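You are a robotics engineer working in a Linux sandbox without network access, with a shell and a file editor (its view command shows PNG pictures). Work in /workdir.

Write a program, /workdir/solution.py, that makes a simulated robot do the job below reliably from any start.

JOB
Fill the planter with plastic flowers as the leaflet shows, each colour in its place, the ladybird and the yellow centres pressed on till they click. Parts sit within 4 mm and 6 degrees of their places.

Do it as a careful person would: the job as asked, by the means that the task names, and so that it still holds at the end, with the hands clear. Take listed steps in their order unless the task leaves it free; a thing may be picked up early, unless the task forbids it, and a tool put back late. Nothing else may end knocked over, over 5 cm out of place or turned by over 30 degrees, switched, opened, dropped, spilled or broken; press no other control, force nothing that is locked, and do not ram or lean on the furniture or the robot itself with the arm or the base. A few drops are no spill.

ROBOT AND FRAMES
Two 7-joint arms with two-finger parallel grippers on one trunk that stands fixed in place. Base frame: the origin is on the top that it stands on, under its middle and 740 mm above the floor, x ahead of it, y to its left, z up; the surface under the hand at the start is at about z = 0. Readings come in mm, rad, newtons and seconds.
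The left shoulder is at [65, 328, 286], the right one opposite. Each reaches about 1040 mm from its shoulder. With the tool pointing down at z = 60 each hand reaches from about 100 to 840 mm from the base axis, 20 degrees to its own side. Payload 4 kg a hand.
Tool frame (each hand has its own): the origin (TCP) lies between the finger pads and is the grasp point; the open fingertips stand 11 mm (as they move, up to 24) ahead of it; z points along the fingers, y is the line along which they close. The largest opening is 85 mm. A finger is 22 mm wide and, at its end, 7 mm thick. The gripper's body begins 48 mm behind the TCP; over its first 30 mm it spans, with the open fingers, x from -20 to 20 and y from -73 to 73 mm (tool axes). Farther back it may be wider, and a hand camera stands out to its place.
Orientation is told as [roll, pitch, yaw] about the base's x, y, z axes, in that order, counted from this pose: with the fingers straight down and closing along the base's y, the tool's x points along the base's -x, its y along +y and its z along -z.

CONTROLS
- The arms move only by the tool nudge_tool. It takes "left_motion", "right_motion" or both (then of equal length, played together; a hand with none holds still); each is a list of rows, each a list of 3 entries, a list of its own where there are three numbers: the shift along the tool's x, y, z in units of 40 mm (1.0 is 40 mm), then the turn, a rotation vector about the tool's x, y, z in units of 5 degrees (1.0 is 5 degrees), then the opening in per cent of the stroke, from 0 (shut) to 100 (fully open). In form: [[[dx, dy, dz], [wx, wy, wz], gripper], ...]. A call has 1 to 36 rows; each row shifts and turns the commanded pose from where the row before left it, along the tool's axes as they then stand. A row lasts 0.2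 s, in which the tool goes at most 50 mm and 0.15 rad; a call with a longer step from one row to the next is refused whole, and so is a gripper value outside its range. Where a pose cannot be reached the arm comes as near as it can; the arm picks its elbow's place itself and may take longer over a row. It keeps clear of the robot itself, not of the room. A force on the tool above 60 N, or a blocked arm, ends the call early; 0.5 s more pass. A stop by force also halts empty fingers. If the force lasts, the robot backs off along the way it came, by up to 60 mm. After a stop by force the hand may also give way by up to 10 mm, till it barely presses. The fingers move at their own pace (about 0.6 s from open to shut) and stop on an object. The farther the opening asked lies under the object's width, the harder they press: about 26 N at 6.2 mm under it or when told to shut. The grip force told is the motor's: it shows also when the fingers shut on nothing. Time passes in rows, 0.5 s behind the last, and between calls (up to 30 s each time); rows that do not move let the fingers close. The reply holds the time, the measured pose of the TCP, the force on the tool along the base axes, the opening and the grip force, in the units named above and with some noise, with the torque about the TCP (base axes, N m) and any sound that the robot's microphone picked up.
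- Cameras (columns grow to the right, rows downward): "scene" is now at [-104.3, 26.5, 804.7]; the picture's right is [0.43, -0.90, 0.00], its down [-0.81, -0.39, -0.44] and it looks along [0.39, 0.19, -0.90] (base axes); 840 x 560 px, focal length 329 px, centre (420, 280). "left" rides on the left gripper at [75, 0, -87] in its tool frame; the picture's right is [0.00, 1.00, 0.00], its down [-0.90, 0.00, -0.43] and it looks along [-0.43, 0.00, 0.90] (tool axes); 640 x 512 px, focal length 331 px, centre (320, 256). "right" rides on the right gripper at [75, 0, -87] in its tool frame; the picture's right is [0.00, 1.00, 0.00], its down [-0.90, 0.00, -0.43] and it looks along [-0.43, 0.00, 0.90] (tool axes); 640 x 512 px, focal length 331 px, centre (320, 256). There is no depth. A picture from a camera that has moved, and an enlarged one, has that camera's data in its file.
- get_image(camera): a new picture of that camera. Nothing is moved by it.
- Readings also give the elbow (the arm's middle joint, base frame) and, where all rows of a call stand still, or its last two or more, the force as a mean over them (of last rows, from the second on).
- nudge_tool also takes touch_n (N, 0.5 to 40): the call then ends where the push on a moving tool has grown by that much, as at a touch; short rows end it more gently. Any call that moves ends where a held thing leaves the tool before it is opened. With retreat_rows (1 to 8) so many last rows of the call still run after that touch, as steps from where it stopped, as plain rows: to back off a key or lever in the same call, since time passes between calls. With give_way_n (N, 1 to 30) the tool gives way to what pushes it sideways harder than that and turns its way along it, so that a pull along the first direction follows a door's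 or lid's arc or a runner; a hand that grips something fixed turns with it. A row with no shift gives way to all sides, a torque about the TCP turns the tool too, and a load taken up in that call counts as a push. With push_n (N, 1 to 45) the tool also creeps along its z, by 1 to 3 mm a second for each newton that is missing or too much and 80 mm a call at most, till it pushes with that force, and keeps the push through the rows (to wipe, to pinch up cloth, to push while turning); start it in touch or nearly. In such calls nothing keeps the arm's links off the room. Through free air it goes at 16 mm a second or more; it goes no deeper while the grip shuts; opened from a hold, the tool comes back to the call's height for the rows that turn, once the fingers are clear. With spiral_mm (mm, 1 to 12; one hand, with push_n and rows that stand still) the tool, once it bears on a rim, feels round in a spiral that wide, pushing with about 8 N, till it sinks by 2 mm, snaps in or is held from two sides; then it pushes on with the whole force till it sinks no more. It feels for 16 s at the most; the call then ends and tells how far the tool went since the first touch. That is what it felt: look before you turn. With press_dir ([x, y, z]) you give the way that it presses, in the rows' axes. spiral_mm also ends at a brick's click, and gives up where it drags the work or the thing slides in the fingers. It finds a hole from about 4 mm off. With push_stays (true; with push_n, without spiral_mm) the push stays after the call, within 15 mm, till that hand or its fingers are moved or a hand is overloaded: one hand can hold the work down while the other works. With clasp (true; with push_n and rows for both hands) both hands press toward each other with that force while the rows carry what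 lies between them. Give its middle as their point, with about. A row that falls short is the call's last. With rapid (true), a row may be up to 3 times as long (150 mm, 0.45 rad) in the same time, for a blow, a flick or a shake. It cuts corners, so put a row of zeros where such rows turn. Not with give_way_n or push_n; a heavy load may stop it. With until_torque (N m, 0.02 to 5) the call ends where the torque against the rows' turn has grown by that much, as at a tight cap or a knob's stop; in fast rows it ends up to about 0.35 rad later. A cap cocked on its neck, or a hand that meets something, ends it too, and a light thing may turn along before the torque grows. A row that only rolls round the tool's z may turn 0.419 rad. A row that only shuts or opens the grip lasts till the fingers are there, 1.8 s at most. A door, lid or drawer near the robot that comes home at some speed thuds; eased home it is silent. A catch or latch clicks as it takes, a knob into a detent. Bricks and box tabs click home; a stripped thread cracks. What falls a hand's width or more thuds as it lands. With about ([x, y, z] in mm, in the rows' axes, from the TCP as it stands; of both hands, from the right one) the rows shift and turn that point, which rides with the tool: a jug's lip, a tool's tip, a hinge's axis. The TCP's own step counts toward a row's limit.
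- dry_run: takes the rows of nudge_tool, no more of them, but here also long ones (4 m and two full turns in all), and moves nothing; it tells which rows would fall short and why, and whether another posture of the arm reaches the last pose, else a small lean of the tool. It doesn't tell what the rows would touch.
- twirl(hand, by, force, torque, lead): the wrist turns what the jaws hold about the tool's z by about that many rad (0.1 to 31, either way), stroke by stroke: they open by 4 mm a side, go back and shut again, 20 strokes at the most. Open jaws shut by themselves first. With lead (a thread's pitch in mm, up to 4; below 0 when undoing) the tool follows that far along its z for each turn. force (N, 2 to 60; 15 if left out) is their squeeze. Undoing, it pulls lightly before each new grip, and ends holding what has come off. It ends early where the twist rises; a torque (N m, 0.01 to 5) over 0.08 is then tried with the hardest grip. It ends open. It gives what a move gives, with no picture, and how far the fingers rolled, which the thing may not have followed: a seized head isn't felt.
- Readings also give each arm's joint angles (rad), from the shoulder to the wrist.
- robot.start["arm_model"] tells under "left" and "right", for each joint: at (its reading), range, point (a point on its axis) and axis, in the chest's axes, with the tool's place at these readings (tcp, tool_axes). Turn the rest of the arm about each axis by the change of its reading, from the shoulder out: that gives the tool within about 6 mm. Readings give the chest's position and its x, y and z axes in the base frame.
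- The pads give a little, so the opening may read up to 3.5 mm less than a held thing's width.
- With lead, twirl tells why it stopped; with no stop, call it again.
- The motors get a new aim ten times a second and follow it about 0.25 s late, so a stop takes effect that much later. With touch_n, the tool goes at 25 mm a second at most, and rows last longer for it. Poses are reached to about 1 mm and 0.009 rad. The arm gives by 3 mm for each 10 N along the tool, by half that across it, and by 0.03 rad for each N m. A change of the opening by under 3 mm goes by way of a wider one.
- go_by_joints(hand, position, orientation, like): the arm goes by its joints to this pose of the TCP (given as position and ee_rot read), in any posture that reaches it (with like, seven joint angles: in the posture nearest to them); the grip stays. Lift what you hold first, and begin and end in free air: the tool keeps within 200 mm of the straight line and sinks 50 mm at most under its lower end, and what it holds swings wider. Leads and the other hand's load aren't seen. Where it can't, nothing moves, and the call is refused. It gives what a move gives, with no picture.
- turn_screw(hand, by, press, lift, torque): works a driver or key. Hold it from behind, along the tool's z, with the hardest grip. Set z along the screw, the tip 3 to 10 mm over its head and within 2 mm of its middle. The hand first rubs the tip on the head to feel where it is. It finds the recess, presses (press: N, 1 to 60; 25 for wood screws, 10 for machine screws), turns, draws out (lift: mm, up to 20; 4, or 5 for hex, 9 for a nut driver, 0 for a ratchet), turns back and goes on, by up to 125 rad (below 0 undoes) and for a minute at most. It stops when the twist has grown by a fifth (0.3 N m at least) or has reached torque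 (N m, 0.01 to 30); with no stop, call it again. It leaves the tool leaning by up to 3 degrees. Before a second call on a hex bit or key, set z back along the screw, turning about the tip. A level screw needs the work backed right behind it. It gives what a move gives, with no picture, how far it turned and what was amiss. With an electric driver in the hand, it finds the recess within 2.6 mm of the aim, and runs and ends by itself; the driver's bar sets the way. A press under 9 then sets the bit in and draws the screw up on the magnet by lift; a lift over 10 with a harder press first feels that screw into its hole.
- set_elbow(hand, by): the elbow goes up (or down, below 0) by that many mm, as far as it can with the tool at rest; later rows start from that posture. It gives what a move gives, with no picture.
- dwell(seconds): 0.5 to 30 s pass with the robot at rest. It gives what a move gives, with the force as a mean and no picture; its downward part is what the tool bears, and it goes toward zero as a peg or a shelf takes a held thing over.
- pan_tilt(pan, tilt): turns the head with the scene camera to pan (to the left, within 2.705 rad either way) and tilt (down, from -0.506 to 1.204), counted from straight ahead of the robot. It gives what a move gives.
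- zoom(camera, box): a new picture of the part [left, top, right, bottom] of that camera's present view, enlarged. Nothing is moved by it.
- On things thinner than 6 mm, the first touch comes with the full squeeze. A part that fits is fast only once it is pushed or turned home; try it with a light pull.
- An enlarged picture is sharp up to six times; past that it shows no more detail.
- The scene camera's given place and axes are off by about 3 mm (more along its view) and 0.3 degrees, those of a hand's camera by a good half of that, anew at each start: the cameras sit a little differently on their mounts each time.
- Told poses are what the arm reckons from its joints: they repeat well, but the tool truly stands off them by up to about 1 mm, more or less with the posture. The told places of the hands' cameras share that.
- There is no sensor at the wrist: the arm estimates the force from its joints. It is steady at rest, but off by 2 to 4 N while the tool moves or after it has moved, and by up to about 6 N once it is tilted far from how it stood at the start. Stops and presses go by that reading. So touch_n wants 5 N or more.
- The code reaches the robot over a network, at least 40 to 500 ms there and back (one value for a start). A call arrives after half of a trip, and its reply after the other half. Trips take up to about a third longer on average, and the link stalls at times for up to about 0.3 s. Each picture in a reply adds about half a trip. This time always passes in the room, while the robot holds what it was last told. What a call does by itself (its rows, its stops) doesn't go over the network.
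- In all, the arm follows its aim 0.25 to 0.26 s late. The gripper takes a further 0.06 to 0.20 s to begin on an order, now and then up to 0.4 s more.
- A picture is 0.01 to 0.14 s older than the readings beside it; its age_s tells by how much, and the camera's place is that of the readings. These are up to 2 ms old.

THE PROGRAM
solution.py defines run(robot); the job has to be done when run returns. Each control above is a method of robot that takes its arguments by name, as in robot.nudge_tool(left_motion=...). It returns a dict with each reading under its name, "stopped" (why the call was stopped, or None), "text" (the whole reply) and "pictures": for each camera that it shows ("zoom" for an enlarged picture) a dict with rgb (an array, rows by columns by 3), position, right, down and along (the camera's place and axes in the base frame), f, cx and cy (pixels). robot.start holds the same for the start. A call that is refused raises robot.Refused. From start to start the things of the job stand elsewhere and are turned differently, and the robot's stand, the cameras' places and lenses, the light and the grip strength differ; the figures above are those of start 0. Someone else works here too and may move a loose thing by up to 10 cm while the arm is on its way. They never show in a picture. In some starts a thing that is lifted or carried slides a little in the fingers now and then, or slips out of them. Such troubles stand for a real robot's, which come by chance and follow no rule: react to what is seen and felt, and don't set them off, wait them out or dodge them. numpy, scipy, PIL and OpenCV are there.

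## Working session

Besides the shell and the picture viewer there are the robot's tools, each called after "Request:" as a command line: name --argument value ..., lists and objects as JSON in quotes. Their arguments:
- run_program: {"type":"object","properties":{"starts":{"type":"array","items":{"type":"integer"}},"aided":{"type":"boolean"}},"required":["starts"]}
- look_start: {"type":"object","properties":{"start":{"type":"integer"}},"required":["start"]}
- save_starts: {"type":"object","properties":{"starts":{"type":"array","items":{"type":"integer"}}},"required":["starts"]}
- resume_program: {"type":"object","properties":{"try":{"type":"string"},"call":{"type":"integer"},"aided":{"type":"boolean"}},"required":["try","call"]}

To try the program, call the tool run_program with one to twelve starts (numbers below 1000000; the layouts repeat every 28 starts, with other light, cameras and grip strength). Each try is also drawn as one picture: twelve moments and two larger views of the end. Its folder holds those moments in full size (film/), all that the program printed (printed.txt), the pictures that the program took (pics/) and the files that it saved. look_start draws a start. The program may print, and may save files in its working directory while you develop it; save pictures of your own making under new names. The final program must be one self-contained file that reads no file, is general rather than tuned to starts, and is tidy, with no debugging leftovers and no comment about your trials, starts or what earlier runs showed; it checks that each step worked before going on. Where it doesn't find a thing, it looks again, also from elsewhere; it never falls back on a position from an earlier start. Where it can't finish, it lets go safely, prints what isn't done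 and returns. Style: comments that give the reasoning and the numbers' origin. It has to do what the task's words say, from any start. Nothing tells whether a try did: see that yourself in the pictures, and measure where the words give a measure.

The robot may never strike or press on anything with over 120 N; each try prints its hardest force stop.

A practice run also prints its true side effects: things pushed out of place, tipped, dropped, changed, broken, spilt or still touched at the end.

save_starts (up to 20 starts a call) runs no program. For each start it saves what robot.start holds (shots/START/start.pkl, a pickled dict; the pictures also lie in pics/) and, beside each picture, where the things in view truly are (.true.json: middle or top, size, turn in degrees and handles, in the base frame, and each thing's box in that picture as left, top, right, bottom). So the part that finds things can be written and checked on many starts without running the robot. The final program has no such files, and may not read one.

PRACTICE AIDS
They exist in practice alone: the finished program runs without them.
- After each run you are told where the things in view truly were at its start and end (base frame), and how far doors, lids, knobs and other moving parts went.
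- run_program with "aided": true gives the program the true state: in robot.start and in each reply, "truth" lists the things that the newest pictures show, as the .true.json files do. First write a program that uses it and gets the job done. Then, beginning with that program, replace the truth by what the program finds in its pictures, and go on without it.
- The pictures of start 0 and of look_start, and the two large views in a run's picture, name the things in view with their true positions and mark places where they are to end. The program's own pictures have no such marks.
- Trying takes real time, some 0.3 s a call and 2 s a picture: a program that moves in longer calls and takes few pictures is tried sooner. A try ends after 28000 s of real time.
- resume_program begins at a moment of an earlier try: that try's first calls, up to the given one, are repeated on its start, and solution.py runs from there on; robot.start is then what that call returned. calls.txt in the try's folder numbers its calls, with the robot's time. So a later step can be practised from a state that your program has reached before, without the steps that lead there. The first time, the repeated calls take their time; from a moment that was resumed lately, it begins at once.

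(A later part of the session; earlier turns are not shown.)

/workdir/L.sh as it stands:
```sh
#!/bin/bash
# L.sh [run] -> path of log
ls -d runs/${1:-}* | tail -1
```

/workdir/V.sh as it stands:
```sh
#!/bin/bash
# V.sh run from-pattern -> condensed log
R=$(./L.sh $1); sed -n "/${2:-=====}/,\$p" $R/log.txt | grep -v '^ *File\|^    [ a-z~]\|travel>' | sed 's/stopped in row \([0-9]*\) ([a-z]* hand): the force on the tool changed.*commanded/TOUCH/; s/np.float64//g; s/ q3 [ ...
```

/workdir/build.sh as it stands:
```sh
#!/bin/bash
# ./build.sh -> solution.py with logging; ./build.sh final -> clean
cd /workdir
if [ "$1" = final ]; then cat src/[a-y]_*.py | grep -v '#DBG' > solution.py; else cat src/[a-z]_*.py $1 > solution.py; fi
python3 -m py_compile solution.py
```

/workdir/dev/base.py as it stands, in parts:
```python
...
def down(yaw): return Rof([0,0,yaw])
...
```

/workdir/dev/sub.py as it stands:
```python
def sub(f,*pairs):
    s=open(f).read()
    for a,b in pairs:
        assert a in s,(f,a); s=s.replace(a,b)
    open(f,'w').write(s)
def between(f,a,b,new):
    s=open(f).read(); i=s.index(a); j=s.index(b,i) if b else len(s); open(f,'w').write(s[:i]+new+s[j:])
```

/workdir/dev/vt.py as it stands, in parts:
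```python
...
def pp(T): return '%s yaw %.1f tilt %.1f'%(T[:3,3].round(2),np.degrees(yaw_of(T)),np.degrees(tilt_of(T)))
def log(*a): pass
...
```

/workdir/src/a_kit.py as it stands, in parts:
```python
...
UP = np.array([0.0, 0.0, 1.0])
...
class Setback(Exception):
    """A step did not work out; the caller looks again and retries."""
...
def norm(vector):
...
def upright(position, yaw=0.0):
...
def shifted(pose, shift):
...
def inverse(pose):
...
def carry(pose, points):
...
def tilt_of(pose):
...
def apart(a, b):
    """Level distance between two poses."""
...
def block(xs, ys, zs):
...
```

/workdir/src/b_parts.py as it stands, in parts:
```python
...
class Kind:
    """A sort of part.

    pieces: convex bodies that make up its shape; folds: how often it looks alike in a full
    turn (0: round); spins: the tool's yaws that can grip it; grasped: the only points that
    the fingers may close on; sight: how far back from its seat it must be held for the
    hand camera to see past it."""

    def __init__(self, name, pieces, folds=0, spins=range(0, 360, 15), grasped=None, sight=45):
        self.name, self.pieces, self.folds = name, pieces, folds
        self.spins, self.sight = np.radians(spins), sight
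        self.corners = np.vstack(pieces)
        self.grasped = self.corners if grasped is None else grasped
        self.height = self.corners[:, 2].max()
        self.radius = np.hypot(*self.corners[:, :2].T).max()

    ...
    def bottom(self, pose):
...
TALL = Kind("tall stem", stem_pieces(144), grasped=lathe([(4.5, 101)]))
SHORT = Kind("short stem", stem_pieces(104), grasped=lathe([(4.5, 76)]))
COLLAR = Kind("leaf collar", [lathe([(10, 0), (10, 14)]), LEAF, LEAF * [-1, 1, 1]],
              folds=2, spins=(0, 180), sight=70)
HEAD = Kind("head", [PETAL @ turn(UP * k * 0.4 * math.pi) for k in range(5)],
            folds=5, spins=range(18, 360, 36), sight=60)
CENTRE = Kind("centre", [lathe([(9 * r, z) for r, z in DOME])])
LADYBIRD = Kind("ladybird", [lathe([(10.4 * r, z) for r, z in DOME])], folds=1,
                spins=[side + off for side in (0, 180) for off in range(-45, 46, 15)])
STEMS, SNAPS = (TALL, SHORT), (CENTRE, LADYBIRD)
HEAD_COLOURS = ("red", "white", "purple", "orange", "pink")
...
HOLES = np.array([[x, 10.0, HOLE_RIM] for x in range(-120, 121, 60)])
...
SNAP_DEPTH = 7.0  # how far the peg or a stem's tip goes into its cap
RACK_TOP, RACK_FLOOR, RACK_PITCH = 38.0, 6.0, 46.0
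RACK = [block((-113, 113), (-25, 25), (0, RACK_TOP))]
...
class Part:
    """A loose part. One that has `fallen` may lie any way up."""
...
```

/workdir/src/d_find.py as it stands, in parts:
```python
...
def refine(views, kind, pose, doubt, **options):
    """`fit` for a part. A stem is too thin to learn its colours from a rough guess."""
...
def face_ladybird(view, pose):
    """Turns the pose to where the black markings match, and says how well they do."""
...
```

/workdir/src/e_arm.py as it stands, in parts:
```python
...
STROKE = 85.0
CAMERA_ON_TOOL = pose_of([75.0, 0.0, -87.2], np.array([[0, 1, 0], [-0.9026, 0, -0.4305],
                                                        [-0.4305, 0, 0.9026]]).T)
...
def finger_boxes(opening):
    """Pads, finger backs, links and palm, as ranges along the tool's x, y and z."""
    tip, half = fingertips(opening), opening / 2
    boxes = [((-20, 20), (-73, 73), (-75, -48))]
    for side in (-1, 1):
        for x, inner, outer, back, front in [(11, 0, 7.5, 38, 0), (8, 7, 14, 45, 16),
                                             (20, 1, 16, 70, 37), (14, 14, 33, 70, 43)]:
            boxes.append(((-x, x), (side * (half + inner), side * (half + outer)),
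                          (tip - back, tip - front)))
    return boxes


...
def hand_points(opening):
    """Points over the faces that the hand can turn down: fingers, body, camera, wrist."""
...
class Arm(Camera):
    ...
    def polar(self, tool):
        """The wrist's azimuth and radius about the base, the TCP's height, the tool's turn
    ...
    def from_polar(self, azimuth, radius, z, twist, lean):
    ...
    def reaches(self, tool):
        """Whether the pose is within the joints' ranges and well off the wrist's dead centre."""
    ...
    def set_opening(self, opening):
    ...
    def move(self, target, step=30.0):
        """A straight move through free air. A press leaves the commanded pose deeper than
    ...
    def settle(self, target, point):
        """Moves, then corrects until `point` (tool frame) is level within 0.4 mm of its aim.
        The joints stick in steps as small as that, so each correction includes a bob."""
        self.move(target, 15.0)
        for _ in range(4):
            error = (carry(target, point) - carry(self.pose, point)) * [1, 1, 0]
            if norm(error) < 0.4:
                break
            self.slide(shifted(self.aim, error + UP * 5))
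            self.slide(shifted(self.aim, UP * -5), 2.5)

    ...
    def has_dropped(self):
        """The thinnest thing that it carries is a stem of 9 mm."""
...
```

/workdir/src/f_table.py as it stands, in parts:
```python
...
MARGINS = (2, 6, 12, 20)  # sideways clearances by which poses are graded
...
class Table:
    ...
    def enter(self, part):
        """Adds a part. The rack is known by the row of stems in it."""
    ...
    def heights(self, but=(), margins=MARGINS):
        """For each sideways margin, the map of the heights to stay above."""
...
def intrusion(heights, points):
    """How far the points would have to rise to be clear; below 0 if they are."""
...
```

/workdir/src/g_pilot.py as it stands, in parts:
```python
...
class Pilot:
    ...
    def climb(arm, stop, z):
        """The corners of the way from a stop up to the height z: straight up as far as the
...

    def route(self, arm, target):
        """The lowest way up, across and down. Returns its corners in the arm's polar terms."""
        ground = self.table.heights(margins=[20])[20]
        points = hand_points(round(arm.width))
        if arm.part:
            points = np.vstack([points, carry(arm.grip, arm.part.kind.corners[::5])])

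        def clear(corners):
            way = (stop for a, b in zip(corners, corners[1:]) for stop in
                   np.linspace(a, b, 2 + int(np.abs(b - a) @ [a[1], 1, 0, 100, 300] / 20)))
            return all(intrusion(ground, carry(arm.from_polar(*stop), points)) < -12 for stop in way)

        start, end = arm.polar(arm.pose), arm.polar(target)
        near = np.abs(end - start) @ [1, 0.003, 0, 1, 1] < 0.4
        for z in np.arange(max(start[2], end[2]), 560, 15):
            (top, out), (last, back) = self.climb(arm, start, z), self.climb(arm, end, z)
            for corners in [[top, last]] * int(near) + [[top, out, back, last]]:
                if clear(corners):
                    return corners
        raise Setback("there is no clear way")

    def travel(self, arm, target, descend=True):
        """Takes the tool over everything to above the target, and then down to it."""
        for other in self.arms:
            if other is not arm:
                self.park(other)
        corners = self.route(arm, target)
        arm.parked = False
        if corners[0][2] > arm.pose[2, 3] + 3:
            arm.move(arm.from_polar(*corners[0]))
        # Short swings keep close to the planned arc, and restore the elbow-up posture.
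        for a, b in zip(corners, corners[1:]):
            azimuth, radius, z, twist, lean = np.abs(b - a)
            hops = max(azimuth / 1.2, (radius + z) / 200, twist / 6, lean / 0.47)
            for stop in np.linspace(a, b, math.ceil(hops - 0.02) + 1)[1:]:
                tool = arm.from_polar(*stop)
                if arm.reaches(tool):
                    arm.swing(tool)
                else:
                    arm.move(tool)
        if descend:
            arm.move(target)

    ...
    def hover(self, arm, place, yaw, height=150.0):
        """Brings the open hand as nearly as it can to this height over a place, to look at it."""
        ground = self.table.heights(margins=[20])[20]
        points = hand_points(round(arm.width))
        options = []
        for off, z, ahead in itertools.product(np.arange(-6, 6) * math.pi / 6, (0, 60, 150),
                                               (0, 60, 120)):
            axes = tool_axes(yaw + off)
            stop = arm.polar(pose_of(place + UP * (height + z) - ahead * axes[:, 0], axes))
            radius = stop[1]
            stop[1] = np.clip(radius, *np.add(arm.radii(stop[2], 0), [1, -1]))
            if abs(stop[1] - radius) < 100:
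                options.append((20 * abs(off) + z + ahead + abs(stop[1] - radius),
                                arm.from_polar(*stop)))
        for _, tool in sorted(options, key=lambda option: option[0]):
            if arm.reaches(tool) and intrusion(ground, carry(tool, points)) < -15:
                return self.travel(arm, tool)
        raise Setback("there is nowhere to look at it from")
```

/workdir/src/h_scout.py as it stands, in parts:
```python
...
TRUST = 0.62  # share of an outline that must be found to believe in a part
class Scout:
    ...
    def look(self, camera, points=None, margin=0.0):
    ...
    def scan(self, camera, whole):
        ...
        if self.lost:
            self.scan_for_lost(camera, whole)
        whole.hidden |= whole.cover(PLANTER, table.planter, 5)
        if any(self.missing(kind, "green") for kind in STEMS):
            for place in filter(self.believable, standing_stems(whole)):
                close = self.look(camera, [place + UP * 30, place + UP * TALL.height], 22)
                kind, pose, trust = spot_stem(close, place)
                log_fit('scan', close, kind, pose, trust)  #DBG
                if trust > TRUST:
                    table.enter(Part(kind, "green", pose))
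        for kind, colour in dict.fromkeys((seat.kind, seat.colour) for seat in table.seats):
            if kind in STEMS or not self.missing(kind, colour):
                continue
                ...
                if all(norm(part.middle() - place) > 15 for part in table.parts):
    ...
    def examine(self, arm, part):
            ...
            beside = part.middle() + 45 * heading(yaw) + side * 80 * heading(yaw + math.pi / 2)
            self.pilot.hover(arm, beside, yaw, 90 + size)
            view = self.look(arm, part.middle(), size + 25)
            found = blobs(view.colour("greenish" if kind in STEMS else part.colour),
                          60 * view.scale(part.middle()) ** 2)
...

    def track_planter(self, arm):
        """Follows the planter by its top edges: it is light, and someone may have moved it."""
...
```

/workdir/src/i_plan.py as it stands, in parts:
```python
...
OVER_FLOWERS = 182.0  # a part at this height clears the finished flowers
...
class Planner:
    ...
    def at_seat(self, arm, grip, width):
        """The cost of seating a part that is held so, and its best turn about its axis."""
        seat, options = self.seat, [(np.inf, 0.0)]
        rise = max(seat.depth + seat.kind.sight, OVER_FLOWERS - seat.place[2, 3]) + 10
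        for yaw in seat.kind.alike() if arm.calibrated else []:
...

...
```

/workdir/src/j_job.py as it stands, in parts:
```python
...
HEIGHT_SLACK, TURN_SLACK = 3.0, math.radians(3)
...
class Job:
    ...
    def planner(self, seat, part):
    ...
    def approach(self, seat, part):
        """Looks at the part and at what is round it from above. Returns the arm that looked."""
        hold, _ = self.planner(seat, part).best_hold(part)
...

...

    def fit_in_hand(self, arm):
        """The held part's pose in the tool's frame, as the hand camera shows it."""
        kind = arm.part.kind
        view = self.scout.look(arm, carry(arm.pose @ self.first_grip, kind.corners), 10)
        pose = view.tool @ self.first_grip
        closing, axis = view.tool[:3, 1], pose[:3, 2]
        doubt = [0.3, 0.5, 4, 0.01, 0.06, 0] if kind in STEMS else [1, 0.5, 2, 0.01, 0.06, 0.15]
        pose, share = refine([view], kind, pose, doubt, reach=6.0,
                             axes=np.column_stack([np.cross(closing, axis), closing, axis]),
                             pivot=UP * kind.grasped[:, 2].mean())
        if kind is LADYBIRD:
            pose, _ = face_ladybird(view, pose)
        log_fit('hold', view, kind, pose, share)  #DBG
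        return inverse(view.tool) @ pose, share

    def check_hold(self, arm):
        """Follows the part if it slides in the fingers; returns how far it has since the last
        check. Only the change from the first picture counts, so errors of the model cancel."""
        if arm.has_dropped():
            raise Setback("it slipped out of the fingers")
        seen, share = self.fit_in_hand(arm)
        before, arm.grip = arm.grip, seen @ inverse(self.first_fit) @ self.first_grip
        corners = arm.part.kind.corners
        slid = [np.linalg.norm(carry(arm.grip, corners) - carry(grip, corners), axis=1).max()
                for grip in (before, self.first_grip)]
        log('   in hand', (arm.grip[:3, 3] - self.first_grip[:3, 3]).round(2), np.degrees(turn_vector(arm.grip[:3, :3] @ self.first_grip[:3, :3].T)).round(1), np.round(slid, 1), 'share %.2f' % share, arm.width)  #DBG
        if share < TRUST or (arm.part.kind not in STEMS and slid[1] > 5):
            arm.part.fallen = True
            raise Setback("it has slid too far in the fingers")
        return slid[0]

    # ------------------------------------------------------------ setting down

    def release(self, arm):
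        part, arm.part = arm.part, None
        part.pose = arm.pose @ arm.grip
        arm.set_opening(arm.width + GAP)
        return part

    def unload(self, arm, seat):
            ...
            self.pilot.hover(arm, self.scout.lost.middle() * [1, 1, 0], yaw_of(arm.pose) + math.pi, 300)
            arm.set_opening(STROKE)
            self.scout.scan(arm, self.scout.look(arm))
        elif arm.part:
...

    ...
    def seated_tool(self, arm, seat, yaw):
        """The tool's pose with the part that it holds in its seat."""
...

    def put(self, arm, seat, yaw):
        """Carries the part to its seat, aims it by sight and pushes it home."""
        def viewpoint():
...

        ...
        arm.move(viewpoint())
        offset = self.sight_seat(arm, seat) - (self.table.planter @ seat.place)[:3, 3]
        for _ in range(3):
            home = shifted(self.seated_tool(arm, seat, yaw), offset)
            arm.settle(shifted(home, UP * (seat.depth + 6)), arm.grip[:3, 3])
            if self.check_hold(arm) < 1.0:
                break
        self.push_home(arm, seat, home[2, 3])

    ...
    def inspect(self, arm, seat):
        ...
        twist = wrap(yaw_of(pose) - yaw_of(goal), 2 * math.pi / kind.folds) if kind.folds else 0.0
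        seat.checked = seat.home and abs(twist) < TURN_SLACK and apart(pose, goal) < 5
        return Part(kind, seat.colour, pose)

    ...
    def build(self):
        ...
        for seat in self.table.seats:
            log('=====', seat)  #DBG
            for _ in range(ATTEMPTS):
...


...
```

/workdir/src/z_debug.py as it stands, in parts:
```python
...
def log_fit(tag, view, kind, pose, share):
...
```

```bash
cd /workdir && cat > /tmp/e.py <<'EOF'
import sys; sys.path.insert(0,'dev')
from sub import *
sub('src/e_arm.py',
("level within 0.4 mm of its aim.\n        The joints stick in steps as small as that, so each correction includes a bob.", "level within 0.5 mm of its aim.\n        The joints stick in steps as small as that, so each correction includes a bob."),
("if norm(error) < 0.4:", "if norm(error) < 0.5:"),
("shifted(self.aim, error + UP * 5)", "shifted(self.aim, 0.6 * error + UP * 5)"))
sub('src/b_parts.py',
("""the fingers may close on; sight: how far back from its seat it must be held for the
    hand camera to see past it.\"\"\"""", """the fingers may close on.\"\"\""""),
(", grasped=None, sight=45):", ", grasped=None):"),
("self.spins, self.sight = np.radians(spins), sight", "self.spins = np.radians(spins)"),
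(", sight=70)", ")"), (", sight=60)", ")"),
("RACK_TOP, RACK_FLOOR, RACK_PITCH = 38.0, 6.0, 46.0", "RACK_TOP, RACK_FLOOR = 38.0, 6.0"),
("STEMS, SNAPS = (TALL, SHORT), (CENTRE, LADYBIRD)", "STEMS, SNAPS, ON_STEMS = (TALL, SHORT), (CENTRE, LADYBIRD), (COLLAR, HEAD, CENTRE)"))
sub('src/i_plan.py',
("max(seat.depth + seat.kind.sight, OVER_FLOWERS - seat.place[2, 3]) + 10", "OVER_FLOWERS - seat.place[2, 3] + 10"))
between('src/g_pilot.py', "    def route(", "    def travel(", '''    def route(self, arm, target):
        """The lowest way up, across and down. Returns its corners in the arm's polar terms."""
        points = hand_points(round(arm.width))
        if arm.part:
            points = np.vstack([points, carry(arm.grip, arm.part.kind.corners[::5])])

        def clear(corners, ground):
            way = (stop for a, b in zip(corners, corners[1:]) for stop in
                   np.linspace(a, b, 2 + int(np.abs(b - a) @ [a[1], 1, 0, 100, 300] / 20)))
            return all(intrusion(ground, carry(arm.from_polar(*stop), points)) < -12 for stop in way)

        start, end = arm.polar(arm.pose), arm.polar(target)
        near = np.abs(end - start) @ [1, 0.003, 0, 1, 1] < 0.4
        for margin in MARGINS[::-1]:  # a way that begins or ends in a tight place is as tight
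            ground = self.table.heights(margins=[margin])[margin]
            for z in np.arange(max(start[2], end[2]), 560, 15):
                (top, out), (last, back) = self.climb(arm, start, z), self.climb(arm, end, z)
                for corners in [[top, last]] * int(near) + [[top, out, back, last]]:
                    if clear(corners, ground):
                        return corners
        raise Setback("there is no clear way")

''')
sub('src/g_pilot.py', ("""        points = hand_points(round(arm.width))
        options = []""", """        points = np.vstack([hand_points(round(arm.width)), hand_points(STROKE)])
        options = []"""),
("Brings the open hand as", "Brings the hand as"))
sub('src/h_scout.py',
("""        arm.set_opening(STROKE)
        for side in (-1, 1):""", """        for side in (-1, 1):"""),
("""            self.pilot.hover(arm, beside, yaw, 90 + size)
""", """            self.pilot.hover(arm, beside, yaw, 90 + size)
            arm.set_opening(STROKE)
"""),
("""                    if trust > TRUST:
                        table.enter(Part(kind, colour, pose))""", """                    # Many things are nearly round, but few have leaves or petals.
                    if trust > (0.55 if kind.folds else 0.75):
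                        table.enter(Part(kind, colour, pose))"""))
between('src/j_job.py', "    def fit_in_hand(", "    # ------------------------------------------------------------ setting down", '''    def fit_in_hand(self, arm):
        """The held part's pose in the tool's frame, as the hand camera shows it."""
        kind = arm.part.kind
        view = self.scout.look(arm, carry(arm.pose @ self.first_grip, kind.corners), 10)
        guess = view.tool @ self.first_grip
        closing, axis = view.tool[:3, 1], guess[:3, 2]
        axes = np.column_stack([np.cross(closing, axis), closing, axis])
        doubt = [0.3, 0.5, 4, 0.01, 0.06, 0] if kind in STEMS else [1, 0.5, 2, 0.01, 0.06, 0.15]
        fits = []
        for spin in (0, 0.25, -0.25, 0.5, -0.5) if kind.folds > 1 else [0]:
            fits.append(refine([view], kind, guess @ upright([0, 0, 0], spin), doubt, reach=6.0,
                               axes=axes, pivot=UP * kind.grasped[:, 2].mean()))
            if fits[-1][1] > 0.9:
                break
        pose, share = max(fits, key=lambda result: result[1])
        if kind is LADYBIRD:
            pose, _ = face_ladybird(view, pose)
        log_fit('hold', view, kind, pose, share)  #DBG
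        return inverse(view.tool) @ pose, share

    def check_hold(self, arm):
        """Follows the part if it slides in the fingers; returns how far it has since the last
        check. Only the change from the first picture counts, so errors of the model cancel."""
        if arm.has_dropped():
            raise Setback("it slipped out of the fingers")
        kind = arm.part.kind
        seen, share = self.fit_in_hand(arm)
        before, arm.grip = arm.grip, seen @ inverse(self.first_fit) @ self.first_grip
        slid = np.linalg.norm(carry(arm.grip, kind.corners) - carry(before, kind.corners), axis=1)
        change = inverse(self.first_grip) @ arm.grip
        log('   in hand', pp(change), 'slid %.1f share %.2f' % (slid.max(), share), arm.width)  #DBG
        # A turn about its own axis leaves it held as well as before.
        if share < TRUST or (kind not in STEMS and norm(change[:3, 3]) + 20 * tilt_of(change) > 6):
            arm.part.fallen = True
            raise Setback("it has slid too far in the fingers")
        return slid.max()

''')
between('src/j_job.py', "    def put(", "        offset = self.sight_seat", '''    def viewpoint(self, arm, seat, yaw):
        """The tool's pose from which the camera sees the seat's entry past the held part."""
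        tool = self.seated_tool(arm, seat, yaw)
        if seat.kind not in ON_STEMS:
            return shifted(tool, UP * seat.depth - 45 * tool[:3, 2])
        # Rays that slope by less than 0.3 to the fingers pass any part. The best one crosses
        # the row a little off the vertical: no green lies behind the tip, and an error in
        # height hardly shows as a shift.
        planter = self.table.planter
        tool = shifted(tool, UP * (OVER_FLOWERS - seat.place[2, 3]))
        rays = block([-0.26, -0.08, 0.1], [-0.25, 0, 0.25], [1]) @ tool[:3, :3].T
        rays /= -rays[:, 2:]
        along, across, _ = np.abs(rays @ planter[:3, :3]).T
        to_tip = carry(planter @ seat.place, UP * seat.depth) - (tool @ CAMERA_ON_TOOL)[:3, 3]
        return shifted(tool, to_tip + rays[np.hypot(along, across - 0.3).argmin()] * to_tip[2])

    def put(self, arm, seat, yaw):
        """Carries the part to its seat, aims it by sight and pushes it home."""
        for _ in range(3):
            planter, tool = self.table.planter, self.viewpoint(arm, seat, yaw)
            lift = max(OVER_FLOWERS - seat.kind.bottom(tool @ arm.grip), 0)
            self.pilot.travel(arm, shifted(tool, UP * lift))
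            self.check_hold(arm)
            self.scout.track_planter(arm)
            if norm(carry(planter, HOLES) - carry(self.table.planter, HOLES)) < 20:
                break
            cost, yaw = self.planner(seat, arm.part).at_seat(arm, arm.grip, arm.width)
            if cost == np.inf:
                raise Setback("the planter has been moved")
        arm.move(self.viewpoint(arm, seat, yaw))
''')
sub('src/j_job.py',
(" and abs(twist) < TURN_SLACK and apart(pose, goal) < 5", " and abs(twist) < TURN_SLACK"),
("from above. Returns the arm that looked.", "from above."))
EOF
python3 /tmp/e.py && ./build.sh && cat dev/vt.py && ls exp && head -5 runs/015_start0/calls.txt && grep -n "leaf collar of flower 1" -B3 -A6 runs/015_start0/log.txt | cut -c1-150 | head -30
```

```text
import json,glob,pickle,time
from PIL import Image
for f in sorted(glob.glob('/workdir/src/[a-y]_*.py')): exec(open(f).read())
def load(f):
    c=json.load(open(f[:-4]+'.json')); c['rgb']=np.array(Image.open(f).convert('RGB')); return c
def save(f,im): Image.fromarray(np.asarray(im,np.uint8)).save('/workdir/pics/'+f)
def tile(ims,cols):
    h=max(i.shape[0] for i in ims);w=max(i.shape[1] for i in ims)
    W=np.zeros((h*((len(ims)+cols-1)//cols),w*cols,3),np.uint8)
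    for k,i in enumerate(ims):
        if i.ndim==2: i=np.dstack([i]*3)
        W[k//cols*h:k//cols*h+i.shape[0],k%cols*w:k%cols*w+i.shape[1]]=i
    return W
def draw(v,pieces,pose,im=None,col=(255,0,255)):
    im=v.rgb.astype(np.uint8).copy() if im is None else im
    p,n=outline(v,pieces,pose,1.0)
    for u in v.project(carry(pose,p)): cv2.circle(im,(int(u[0]*8),int(u[1]*8)),10,col,-1,cv2.LINE_AA,3)
    return im
def pp(T): return '%s yaw %.1f tilt %.1f'%(T[:3,3].round(2),np.degrees(yaw_of(T)),np.degrees(tilt_of(T)))

def log(*a): pass
log_reply=log_fit=log_table=log_end=log
e1.py
1 1.4 s nudge_tool
2 2.9 s nudge_tool
3 14.0 s go_by_joints
4 22.2 s go_by_joints
5 23.4 s pan_tilt
310-  . r 402.7 put>push_home>move [352.8, 54.1, 194.6] [0.004, -0.004, -1.975] F [1.5, 1.4, 0.5] w 17.8 0.1 q3 -0.045  
311-#78 placed tall stem [353.48  53.26  11.86] yaw -23.2 tilt 0.0 share 0.99
312-   off [-0.13 -1.09 -0.14] yaw 0.0 tilt 0.0 trust 0.99
313:===== teal leaf collar of flower 1
314-  . r 409.0 attempt>approach>hover>travel>swing [293.4, 231.1, 194.3] [0.002, -0.002, 2.899] F [2.6, 3.2, 0.8] w 17.8 0.0 q3 0.024  
315-  . r 410.0 hover>travel>move [293.1, 231.9, 157.9] [0.002, -0.002, 2.899] F [1.7, 1.4, 1.8] w 17.8 0.1 q3 0.024  
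316-#79 sight leaf collar [296.36 225.83  -0.12] yaw -14.1 tilt 0.0 share 0.99
317-choose right [-81.   0.] cost 19.5
318-  . r 412.1 attempt>grasp>set_opening>rest [293.2, 231.5, 157.5] [0.002, -0.002, 2.899] F [0.8, 2.1, 1.6] w 29.6 0.0 q3 0.024  
319-  . r 413.0 attempt>grasp>travel>swing [295.8, 225.7, 156.8] [0.003, -0.002, 2.899] F [1.9, 0.9, 2.0] w 29.6 0.0 q3 0.023  
--
424-  . r 560.8 put>push_home>move [129.2, 150.3, 118.2] [0.0, -0.45, -0.41] F [2.6, 2.1, 0.2] w 28.9 0.0 q3 -0.07  
425-#95 placed leaf collar [134.77 146.29  69.47] yaw -22.9 tilt 0.0 share 0.99
426-   off [ 5.07 -0.81 -0.53] yaw 0.3 tilt 0.0 trust 0.99
427:CORRECT teal leaf collar of flower 1
428-choose right [ 61. -26.] cost 8.7
429-  . r 562.3 correct>grasp>set_opening>rest [129.3, 150.2, 118.1] [-0.002, -0.45, -0.41] F [2.3, 2.9, 0.5] w 28.9 0.0 q3 -0.07  
430-  . r 563.6 grasp>travel>move [129.0, 150.8, 202.6] [0.0, -0.449, -0.41] F [1.7, 1.6, -1.2] w 28.9 0.1 q3 -0.096  
431-  . r 564.8 grasp>travel>move [129.4, 148.5, 127.1] [0.0, -0.45, -0.403] F [3.6, 1.2, -0.2] w 28.9 0.0 q3 -0.066  
432-  . r 566.6 attempt>correct>grasp [129.4, 147.7, 97.0] [0.0, -0.45, -0.401] F [2.2, 2.7, -0.5] w 28.9 0.1 q3 -0.063  
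433-  . r 567.7 correct>grasp>set_opening>rest [129.3, 147.8, 97.4] [0.0, -0.45, -0.401] F [1.6, 1.3, 0.1] w 20.0 26.3 q3 -0.063  
```

```bash
cd /workdir && cat > /tmp/e.py <<'EOF'
import sys; sys.path.insert(0,'dev')
from sub import *
sub('src/j_job.py',
("""        return shifted(tool, to_tip + rays[np.hypot(along, across - 0.3).argmin()] * to_tip[2])
""", """        ground = self.table.heights(margins=[12])[12]
        for ray in rays[np.argsort(np.hypot(along, across - 0.3))]:
            there = shifted(tool, to_tip + ray * to_tip[2])
            hand = carry(there, hand_points(round(arm.width)))
            if arm.reaches(there) and intrusion(ground, hand) < -12:
                return there
        raise Setback("there is nowhere to look at its seat from")
"""),
("""            home = shifted(self.seated_tool(arm, seat, yaw), offset)
""", """            home = shifted(self.seated_tool(arm, seat, yaw), offset)
            if apart(home, arm.pose) > 10:  # across first, then down between the flowers
                arm.move(shifted(home, UP * (arm.aim[2, 3] - home[2, 3])))
"""))
sub('src/j_job.py', ("log('=====', seat)", "log('=====', seat, 'cpu %.0f real %.0f' % (time.process_time(), time.time() - T0))"))
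EOF
python3 /tmp/e.py && ./build.sh
```

```text
(no output)
```

Request:
run_program --starts '[0,1]' --aided true

```text
start 0: the program ran to its end; ended at 2000 s after 1369 calls; force stops 0; side effects: fl centre is still touched; picture: runs/016_start0/film.png
truly, at the start (base frame, mm): marbled planter middle [239.0, 92.0, 24.0], turned -23.0 degrees; tall stem middle [463.0, -140.0, 78.0], turned -92.0 degrees; flower head middle [627.0, 429.0, 6.0], turned -151.0 degrees; leaf collar middle [364.0, 353.0, 7.0], turned -108.0 degrees; short stem middle [460.0, -232.0, 58.0], turned -92.0 degrees; flower head middle [529.0, 434.0, 6.0], turned -12.0 degrees; tall stem middle [462.0, -186.0, 78.0], turned -92.0 degrees; leaf collar middle [296.0, 226.0, 7.0], turned -14.0 degrees; short stem middle [465.0, -94.0, 58.0], turned -92.0 degrees; flower head middle [233.0, 316.0, 6.0], turned -125.0 degrees; tall stem middle [459.0, -278.0, 78.0], turned -92.0 degrees; flower head middle [535.0, 583.0, 6.0], turned -75.0 degrees; leaf collar middle [313.0, 553.0, 7.0], turned 134.0 degrees; flower centre middle [213.0, -179.0, 7.0], turned -85.0 degrees; flower centre middle [242.0, -112.0, 7.0], turned 143.0 degrees; flower centre middle [94.0, -72.0, 7.0], turned 117.0 degrees
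truly, at the end (base frame, mm): marbled planter middle [238.0, 91.0, 24.0], turned -24.0 degrees; tall stem middle [132.0, 149.0, 84.0], turned 55.0 degrees; flower head middle [133.0, 151.0, 143.0], turned 48.0 degrees; leaf collar middle [242.0, 100.0, 77.0], turned -24.0 degrees; short stem middle [296.0, 76.0, 64.0], turned -102.0 degrees; flower head middle [185.0, 123.0, 103.0], turned -168.0 degrees; tall stem middle [242.0, 100.0, 84.0], turned -26.0 degrees; leaf collar middle [132.0, 149.0, 77.0], turned -24.0 degrees; short stem middle [187.0, 124.0, 64.0], turned 80.0 degrees; flower head middle [295.0, 77.0, 103.0], turned 120.0 degrees; tall stem middle [352.0, 51.0, 84.0], turned -97.0 degrees; flower head middle [535.0, 583.0, 6.0], turned -75.0 degrees; leaf collar middle [352.0, 51.0, 77.0], turned -24.0 degrees; flower centre middle [213.0, -179.0, 7.0], turned -85.0 degrees; flower centre middle [187.0, 124.0, 116.0], turned 102.0 degrees; flower centre middle [-205.0, 694.0, 400.0], turned -39.0 degrees
Not done: yellow centre of flower 1

start 1: the program ran to its end; ended at 1295 s after 752 calls; force stops 0; side effects: fl leaves is still touched; picture: runs/016_start1/film.png
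truly, at the start (base frame, mm): marbled planter middle [379.0, 153.0, 24.0], turned -69.0 degrees; tall stem middle [484.0, -98.0, 78.0], turned -87.0 degrees; flower head middle [338.0, 368.0, 6.0], turned -45.0 degrees; leaf collar middle [211.0, 171.0, 7.0], turned -92.0 degrees; short stem middle [489.0, -190.0, 58.0], turned -87.0 degrees; flower head middle [298.0, 497.0, 6.0], turned -113.0 degrees; tall stem middle [487.0, -144.0, 78.0], turned -87.0 degrees; flower head middle [254.0, 579.0, 6.0], turned -68.0 degrees; leaf collar middle [483.0, 383.0, 7.0], turned -143.0 degrees; short stem middle [482.0, -52.0, 58.0], turned -87.0 degrees; tall stem middle [491.0, -236.0, 78.0], turned -87.0 degrees; flower head middle [510.0, 480.0, 6.0], turned 158.0 degrees; leaf collar middle [188.0, 388.0, 7.0], turned -27.0 degrees; flower centre middle [153.0, 78.0, 7.0], turned -144.0 degrees; flower centre middle [548.0, -172.0, 7.0], turned 108.0 degrees; flower centre middle [256.0, -51.0, 7.0], turned -36.0 degrees
truly, at the end (base frame, mm): marbled planter middle [379.0, 153.0, 24.0], turned -69.0 degrees; tall stem middle [345.0, 269.0, 84.0], turned -35.0 degrees; flower head middle [338.0, 368.0, 6.0], turned -45.0 degrees; leaf collar middle [-207.0, 698.0, 399.0], turned 126.0 degrees; short stem middle [410.0, 101.0, 64.0], turned -126.0 degrees; flower head middle [298.0, 497.0, 6.0], turned -113.0 degrees; tall stem middle [388.0, 157.0, 84.0], turned -50.0 degrees; flower head middle [254.0, 579.0, 6.0], turned -68.0 degrees; leaf collar middle [483.0, 383.0, 7.0], turned -143.0 degrees; short stem middle [366.0, 213.0, 64.0], turned -140.0 degrees; tall stem middle [432.0, 45.0, 84.0], turned -81.0 degrees; flower head middle [510.0, 480.0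, 6.0], turned 158.0 degrees; leaf collar middle [188.0, 388.0, 7.0], turned -27.0 degrees; flower centre middle [153.0, 78.0, 7.0], turned -144.0 degrees; flower centre middle [548.0, -172.0, 7.0], turned 108.0 degrees; flower centre middle [256.0, -51.0, 7.0], turned -36.0 degrees
Not done: teal leaf collar of flower 1
```

```bash
cd /workdir; ./V.sh 016_start0 'leaf collar of flower 1' | grep -v '^  \. \|^#\|^grip\|in hand' | head -150
```

```text
===== teal leaf collar of flower 1 cpu 41 real 293
choose right [-81.   0.] cost 19.5
SET DOWN [276.01 212.     0.02] yaw 89.8 tilt 0.1 [22. -0.]
choose right [ 17. -26.] cost 8.6
SETBACK the planter has been moved
SET DOWN [147.97   3.96   0.07] yaw -30.2 tilt 0.0 [-81. -26.]
choose right [91. 26.] cost 8.8
SETBACK the planter is not where it was
SET DOWN [147.98   3.97   0.05] yaw -29.9 tilt 0.0 [98. 25.]
choose right [99. 26.] cost 8.9
lowered: short -0.4   [-0.7  0.6 -0.3] [ 0.9  2.3 -1.9]
   off [-0.19  0.53  0.02] yaw 0.2 tilt 0.0 trust 1.00
===== teal leaf collar of flower 3 cpu 55 real 416
choose right [ 7. 26.] cost 8.7
lowered: short -0.4   [-0.9  0.  -0.5] [ 2.4  2.5 -6. ]
   off [-0.1   0.57  0.04] yaw -0.1 tilt 0.0 trust 1.00
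===== teal leaf collar of flower 5 cpu 58 real 455
choose left [114.  26.] cost 8.8
lowered: short 67.3  touch [-0.4 -0.4 -0.2] [-0.4  0.3 -2.2]
lowered: short 67.2  touch [ 0.6 -0.1  0.3] [-1.4  0.8 -2.2]
lowered: short 66.2  touch [-0.1 -0.3 -0. ] [-1.1  0.3  0.2]
pressed 8 {'spiral_mm': 4} short -1.1 
   off [-0.11 -3.19  0.08] yaw -0.0 tilt 0.0 trust 0.95
===== white head of flower 2 cpu 61 real 521
choose left [102.   0.] cost 2.8
lowered: short 0.1   [-0.  -0.4 -0. ] [-0.6 -0.6 -2.8]
   off [-0.38  0.08 -0.01] yaw -0.0 tilt 0.0 trust 0.81
===== yellow centre of flower 2 cpu 65 real 552
choose left [23.  0.] cost 0.5
SETBACK the planter is not where it was
SET DOWN [164. -12.   0.] yaw -14.9 tilt 0.0 [13. -0.]
choose left [13.  0.] cost 0.5
SETBACK the planter is not where it was
SET DOWN [164.01 -12.     0.01] yaw -14.9 tilt 0.0 [13.  0.]
choose left [13.  0.] cost 0.5
SETBACK the planter is not where it was
SET DOWN [164.01 -11.99   0.01] yaw -14.8 tilt 0.0 [13. -0.]
choose left [13.  0.] cost 0.5
SETBACK the planter is not where it was
SET DOWN [164.02 -11.99   0.04] yaw -14.9 tilt 0.0 [13. -0.]
choose left [13.  0.] cost 0.5
SETBACK the planter is not where it was
SET DOWN [164.04 -11.98   0.07] yaw -15.1 tilt 0.0 [13. -0.]
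choose left [13.  0.] cost 0.5
SETBACK the planter is not where it was
SET DOWN [164.03 -11.98   0.05] yaw -15.7 tilt 0.0 [13. -0.]
choose left [13.  0.] cost 0.5
SETBACK the planter is not where it was
SET DOWN [164.05 -11.97   0.08] yaw -17.6 tilt 0.0 [13.  0.]
choose left [13.  5.] cost 0.4
lowered: short -0.8   [0.2 0.2 0. ] [ 0.8  1.7 -0.3]
pressed 10 {} short -3.9  snap
   off [-0.04  0.04  0.09] yaw -0.0 tilt 0.0 trust 1.00
===== orange head of flower 4 cpu 93 real 729
   fallen [((1.09), 0, 0), ((0.99), 180, 0), ((0.53), 90, 0), ((0.46), 90, 0), ((0.43), 22, -9)]
   fallen [((0.45), 90, 0), ((0.43), 180, 0), ((0.4), 90, 0), ((0.36), 0, 0), ((0.23), 174, 2)]
   fallen [((0.65), 90, 0), ((0.57), 90, 0), ((0.42), 180, 0), ((0.26), 0, 0), ((-0.1), 157, -8)]
SETBACK it is no longer where it was seen
   fallen [((1.68), 0, 0), ((1.58), 180, 0), ((1.39), 1, -3), ((1.37), 178, -3), ((1.2), 173, -7)]
   fallen [((1.45), 2, -1), ((1.43), 0, 0), ((1.32), 4, -2), ((1.24), 176, -4), ((1.22), 180, 0)]
   fallen [((0.54), 90, 0), ((0.47), 90, 0), ((0.28), 180, 0), ((0.28), 0, 0), ((0.11), 8, -2)]
SETBACK it is no longer where it was seen
   fallen [((0.15), 90, 0), ((0.15), 90, 0), ((0.01), 180, 0), ((0.01), 0, 0), ((-0.11), 167, -5)]
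   fallen [((0.13), 5, 0), ((0.12), 90, 0), ((0.1), 90, 0), ((0.06), 177, 0), ((0.01), 180, 0)]
   fallen [((0.17), 90, 0), ((0.11), 90, 0), ((0.01), 180, 0), ((0.01), 178, -1), ((0.01), 0, 0)]
   fallen [((0.12), 90, 0), ((0.07), 90, 0), ((0.02), 178, -1), ((0.01), 180, 0), ((0.01), 0, 0)]
   fallen [((0.17), 90, 0), ((0.09), 90, 0), ((0.03), 150, -4), ((0.01), 180, 0), ((0.01), 0, 0)]
   fallen [((0.43), 90, 0), ((0.42), 90, 0), ((0.32), 0, 0), ((0.17), 180, 0), ((0.07), 145, -9)]
   fallen [((0.23), 90, 0), ((0.13), 90, 0), ((0.01), 180, 0), ((0.01), 0, 0), ((-0.09), 160, -7)]
   fallen [((0.2), 90, 0), ((0.2), 90, 0), ((0.15), 180, 0), ((0.12), 0, 0), ((-0.06), 156, -7)]
   fallen [((0.31), 90, 0), ((0.27), 90, 0), ((0.21), 0, 0), ((0.2), 180, 0), ((0.05), 12, -5)]
lookout left [200.35 548.61 340.  ]
   fallen [((0.51), 0, 0), ((0.48), 180, 0), ((0.35), 90, 0), ((0.31), 90, 0), ((0.26), 165, -4)]
   fallen [((0.47), 90, 0), ((0.41), 90, 0), ((0.4), 0, 0), ((0.39), 180, 0), ((0.21), 1, 0)]
   fallen [((0.55), 90, 0), ((0.49), 90, 0), ((0.29), 0, 0), ((0.28), 180, 0), ((0.16), 178, 0)]
SETBACK it is no longer where it was seen
   fallen [((0.12), 90, 0), ((0.11), 90, 0), ((0.02), 2, -1), ((0.01), 180, 0), ((0.01), 0, 0)]
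   fallen [((0.11), 90, 0), ((0.07), 90, 0), ((0.05), 3, 1), ((0.01), 180, 0), ((0.01), 0, 0)]
   fallen [((0.18), 90, 0), ((0.13), 90, 0), ((0.01), 180, 0), ((0.01), 0, 0), ((-0.08), 160, -6)]
   fallen [((0.38), 90, 0), ((0.35), 0, 0), ((0.34), 180, 0), ((0.34), 90, 0), ((0.22), 4, -1)]
   fallen [((0.12), 90, 0), ((0.09), 90, 0), ((0.06), 175, 0), ((0.01), 180, 0), ((0.01), 0, 0)]
   fallen [((0.1), 90, 0), ((0.03), 90, 0), ((0.02), 178, -1), ((0.01), 180, 0), ((0.01), 0, 0)]
   fallen [((0.09), 90, 0), ((0.08), 90, 0), ((0.06), 3, 1), ((0.01), 180, 0), ((0.01), 0, 0)]
   fallen [((0.1), 90, 0), ((0.09), 90, 0), ((0.04), 3, 0), ((0.01), 180, 0), ((0.01), 0, 0)]
   fallen [((0.14), 146, -5), ((0.12), 90, 0), ((0.11), 90, 0), ((0.03), 179, -1), ((0.01), 180, 0)]
   fallen [((0.21), 90, 0), ((0.13), 90, 0), ((0.03), 3, 0), ((0.01), 180, 0), ((0.01), 0, 0)]
   fallen [((0.17), 90, 0), ((0.15), 90, 0), ((0.01), 180, 0), ((0.01), 0, 0), ((-0.09), 21, -5)]
   fallen [((0.21), 90, 0), ((0.16), 180, 0), ((0.11), 90, 0), ((0.11), 0, 0), ((-0.05), 155, -6)]
lookout left [200.35 548.61 340.  ]
   fallen [((0.51), 90, 0), ((0.45), 90, 0), ((0.37), 0, 0), ((0.34), 180, 0), ((0.04), 160, -5)]
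lookout left [288.04 205.17 340.  ]
lookout left [200.35 111.04 340.  ]
lookout left [ 78.26 589.17 340.  ]
lookout right [ 428.72 -128.82  340.  ]
   fallen [((0.35), 90, 0), ((0.33), 180, 0), ((0.31), 90, 0), ((0.26), 0, 0), ((0.0), 159, -9)]
   fallen [((0.36), 90, 0), ((0.33), 180, 0), ((0.33), 90, 0), ((0.3), 0, 0), ((0.22), 164, -4)]
lookout left [288.04 454.47 340.  ]
lookout left [639.87 329.82 340.  ]
lookout left [428.45 128.47 340.  ]
   fallen [((0.17), 90, 0), ((0.14), 90, 0), ((0.05), 180, 0), ((0.05), 0, 0), ((0.04), 4, 0)]
   fallen [((0.22), 90, 0), ((0.22), 90, 0), ((0.06), 180, 0), ((0.06), 0, 0), ((-0.09), 180, 1)]
lookout left [428.45 531.18 340.  ]
lookout left [479.87 329.82 340.  ]
lookout left [-48.33 566.24 340.  ]
lookout right [ 200.61 -111.39  340.  ]
   fallen [((0.45), 90, 0), ((0.41), 90, 0), ((0.34), 180, 0), ((0.34), 0, 0), ((0.07), 151, -9)]
   fallen [((0.37), 90, 0), ((0.3), 90, 0), ((0.21), 180, 0), ((0.2), 0, 0), ((0.12), 161, -5)]
lookout right [ 288.3  -454.83  340.  ]
   fallen [((1.42), 90, 0), ((1.39), 90, 0), ((0.48), 147, -6), ((0.43), 180, 0), ((0.43), 0, 0)]
   fallen [((1.48), 0, 0), ((1.31), 5, -3), ((1.29), 180, 0), ((1.28), 7, -2), ((1.16), 174, -6)]
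choose right [-2.  0.] cost 1.4
lowered: short 1.7  touch [ 0.2 -0.6  0. ] [ 1.3 -4.9 -2.1]
   off [-5.34  0.48 -0.13] yaw -0.2 tilt 0.0 trust 0.81
===== yellow centre of flower 4 cpu 158 real 978
choose left [-113.    0.] cost 12.8
SETBACK the planter is not where it was
SET DOWN [212.01 -27.99   0.02] yaw 90.1 tilt 0.0 [ 7. -0.]
choose left [7. 0.] cost 0.5
SETBACK the planter is not where it was
SET DOWN [212.03 -27.98   0.05] yaw 90.2 tilt 0.0 [ 7. -0.]
choose left [7. 0.] cost 0.5
SETBACK the planter is not where it was
SET DOWN [212.02 -27.99   0.04] yaw 90.2 tilt 0.0 [ 7. -0.]
choose left [7. 0.] cost 0.5
SETBACK the planter is not where it was
SET DOWN [212.03 -27.98   0.04] yaw 90.1 tilt 0.0 [ 7. -0.]
choose left [7. 0.] cost 0.5
SETBACK the planter is not where it was
SET DOWN [212.04 -27.98   0.06] yaw 90.1 tilt 0.0 [7. 0.]
choose left [7. 0.] cost 0.5
SETBACK the planter is not where it was
SET DOWN [212.03 -27.98   0.05] yaw 90.6 tilt 0.0 [ 7. -0.]
choose left [7. 0.] cost 0.5
SETBACK the planter is not where it was
SET DOWN [212.03 -27.98   0.05] yaw 92.1 tilt 0.0 [7. 0.]
choose left [67.  0.] cost 0.1
lowered: short -0.6   [-0.1  0.3  0. ] [-0.1  1.3 -0.1]
pressed 10 {} short -3.8  snap
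   off [-0.33  0.51  0.12] yaw -0.0 tilt 0.0 trust 0.98
===== red head of flower 1 cpu 190 real 1161
choose left [71. -5.] cost 1.7
SETBACK there is nowhere to look at its seat from
SET DOWN [179.93 -12.04   0.29] yaw -149.4 tilt 0.6 [10. -3.]
choose left [-24.   0.] cost 0.2
lowered: short 0.9  touch [ 1.3 -0.5 -0. ] [ 0.2  2.3 -1.9]
   off [-0.66  0.34  0.15] yaw -0.1 tilt 0.0 trust 0.80
===== yellow centre of flower 1 cpu 199 real 1217
choose left [10.  0.] cost 0.0
SETBACK there is nowhere to look at its seat from
SET DOWN [164.01 -11.99   0.02] yaw 15.0 tilt 0.1 [13. -0.]
```

```bash
cd /workdir && ./V.sh 016_start1 'leaf collar of flower 1' | grep -v '^  \. \|^grip\|in hand' | head -50
```

```text
===== teal leaf collar of flower 1 cpu 44 real 318
#93 sight leaf collar [210.9  171.26  -0.06] yaw 87.6 tilt 0.0 share 1.00
choose left [-28. -26.] cost 8.7
#94 sight leaf collar [210.8  171.65  -0.23] yaw 87.6 tilt 0.0 share 1.00
#95 hold leaf collar [210.21 171.34  -0.1 ] yaw 87.6 tilt 0.0 share 1.00
#96 hold leaf collar [345.96 190.62 181.59] yaw -68.2 tilt 0.0 share 0.98
#97 planter  [359.4  201.45   0.  ] yaw -68.6 tilt 0.0 share 0.92
#98 hold leaf collar [376.25 258.32 181.75] yaw -68.7 tilt 0.0 share 0.98
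#99 planter  [354.8  213.99   0.  ] yaw -68.8 tilt 0.0 share 0.78
#100 hold leaf collar [371.62 270.03 181.61] yaw -68.9 tilt 0.0 share 0.98
#101 planter  [355.08 214.11   0.  ] yaw -68.5 tilt 0.0 share 0.77
#102 tip tall stem [320.34 329.4   12.  ] yaw 0.0 tilt 0.0 share 0.00
SETBACK its seat cannot be made out
SET DOWN [243.99 163.99   0.02] yaw 120.1 tilt 0.0 [-11. -26.]
#103 sight leaf collar [243.95 163.95   0.04] yaw 120.0 tilt 0.0 share 0.97
#104 scan orange head [104.19 448.49   0.  ] yaw 33.1 tilt 0.0 share 0.00
choose left [-11. -26.] cost 8.7
#105 sight leaf collar [243.61 164.    -0.2 ] yaw 120.0 tilt 0.0 share 1.00
#106 hold leaf collar [243.41 163.87  -0.22] yaw 120.0 tilt 0.0 share 1.00
#107 hold leaf collar [370.66 270.82 181.93] yaw -68.1 tilt 0.0 share 1.00
#108 planter  [355.03 213.94   0.  ] yaw -68.5 tilt 0.0 share 0.87
#109 tip tall stem [320.43 329.28  12.  ] yaw 0.0 tilt 0.0 share 0.00
SETBACK its seat cannot be made out
SET DOWN [244.01 180.01   0.02] yaw 120.4 tilt 0.0 [-13. -26.]
#110 sight leaf collar [244.31 179.38  -0.01] yaw 120.2 tilt 0.0 share 0.97
#111 scan orange head [105.47 453.11   0.03] yaw 33.2 tilt 0.0 share 0.83
choose left [-13. -26.] cost 8.7
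#112 sight leaf collar [244.41 179.33  -0.35] yaw 120.2 tilt 0.0 share 1.00
#113 hold leaf collar [243.81 178.98   0.06] yaw 120.2 tilt 0.0 share 1.00
#114 hold leaf collar [371.33 270.62 181.68] yaw -68.1 tilt 0.0 share 1.00
#115 planter  [354.9  213.89   0.  ] yaw -68.9 tilt 0.0 share 0.75
#116 tip tall stem [321.01 329.44  12.  ] yaw 0.0 tilt 0.0 share 0.00
SETBACK its seat cannot be made out
SET DOWN [244. 164.   0.] yaw 120.4 tilt 0.0 [-11. -26.]
#117 sight leaf collar [243.89 163.82   0.02] yaw 120.1 tilt 0.0 share 0.98
choose left [-11. -26.] cost 8.7
#118 sight leaf collar [243.62 164.    -0.33] yaw 120.1 tilt 0.0 share 1.00
#119 hold leaf collar [242.88 163.7   -0.15] yaw 120.1 tilt 0.0 share 1.00
#120 hold leaf collar [372.06 270.58 181.64] yaw -68.7 tilt 0.0 share 0.98
#121 planter  [357.02 208.71   0.  ] yaw -68.5 tilt 0.0 share 0.45
SETBACK the planter is not where it was
SET DOWN [244.01 164.01   0.02] yaw 120.4 tilt 0.0 [-11. -26.]
#122 sight leaf collar [243.84 163.94   0.03] yaw 120.2 tilt 0.0 share 0.97
choose left [-11. -26.] cost 8.6
#123 sight leaf collar [243.6  164.05  -0.3 ] yaw 120.2 tilt 0.0 share 1.00
#124 hold leaf collar [242.9  163.65  -0.32] yaw 120.2 tilt 0.0 share 1.00
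#125 hold leaf collar [371.12 269.96 181.66] yaw -68.8 tilt 0.0 share 0.98
#126 planter  [354.92 213.9    0.  ] yaw -68.8 tilt 0.0 share 0.77
#127 tip tall stem [320.8  329.38  12.  ] yaw 0.0 tilt 0.0 share 0.00
SETBACK its seat cannot be made out
```

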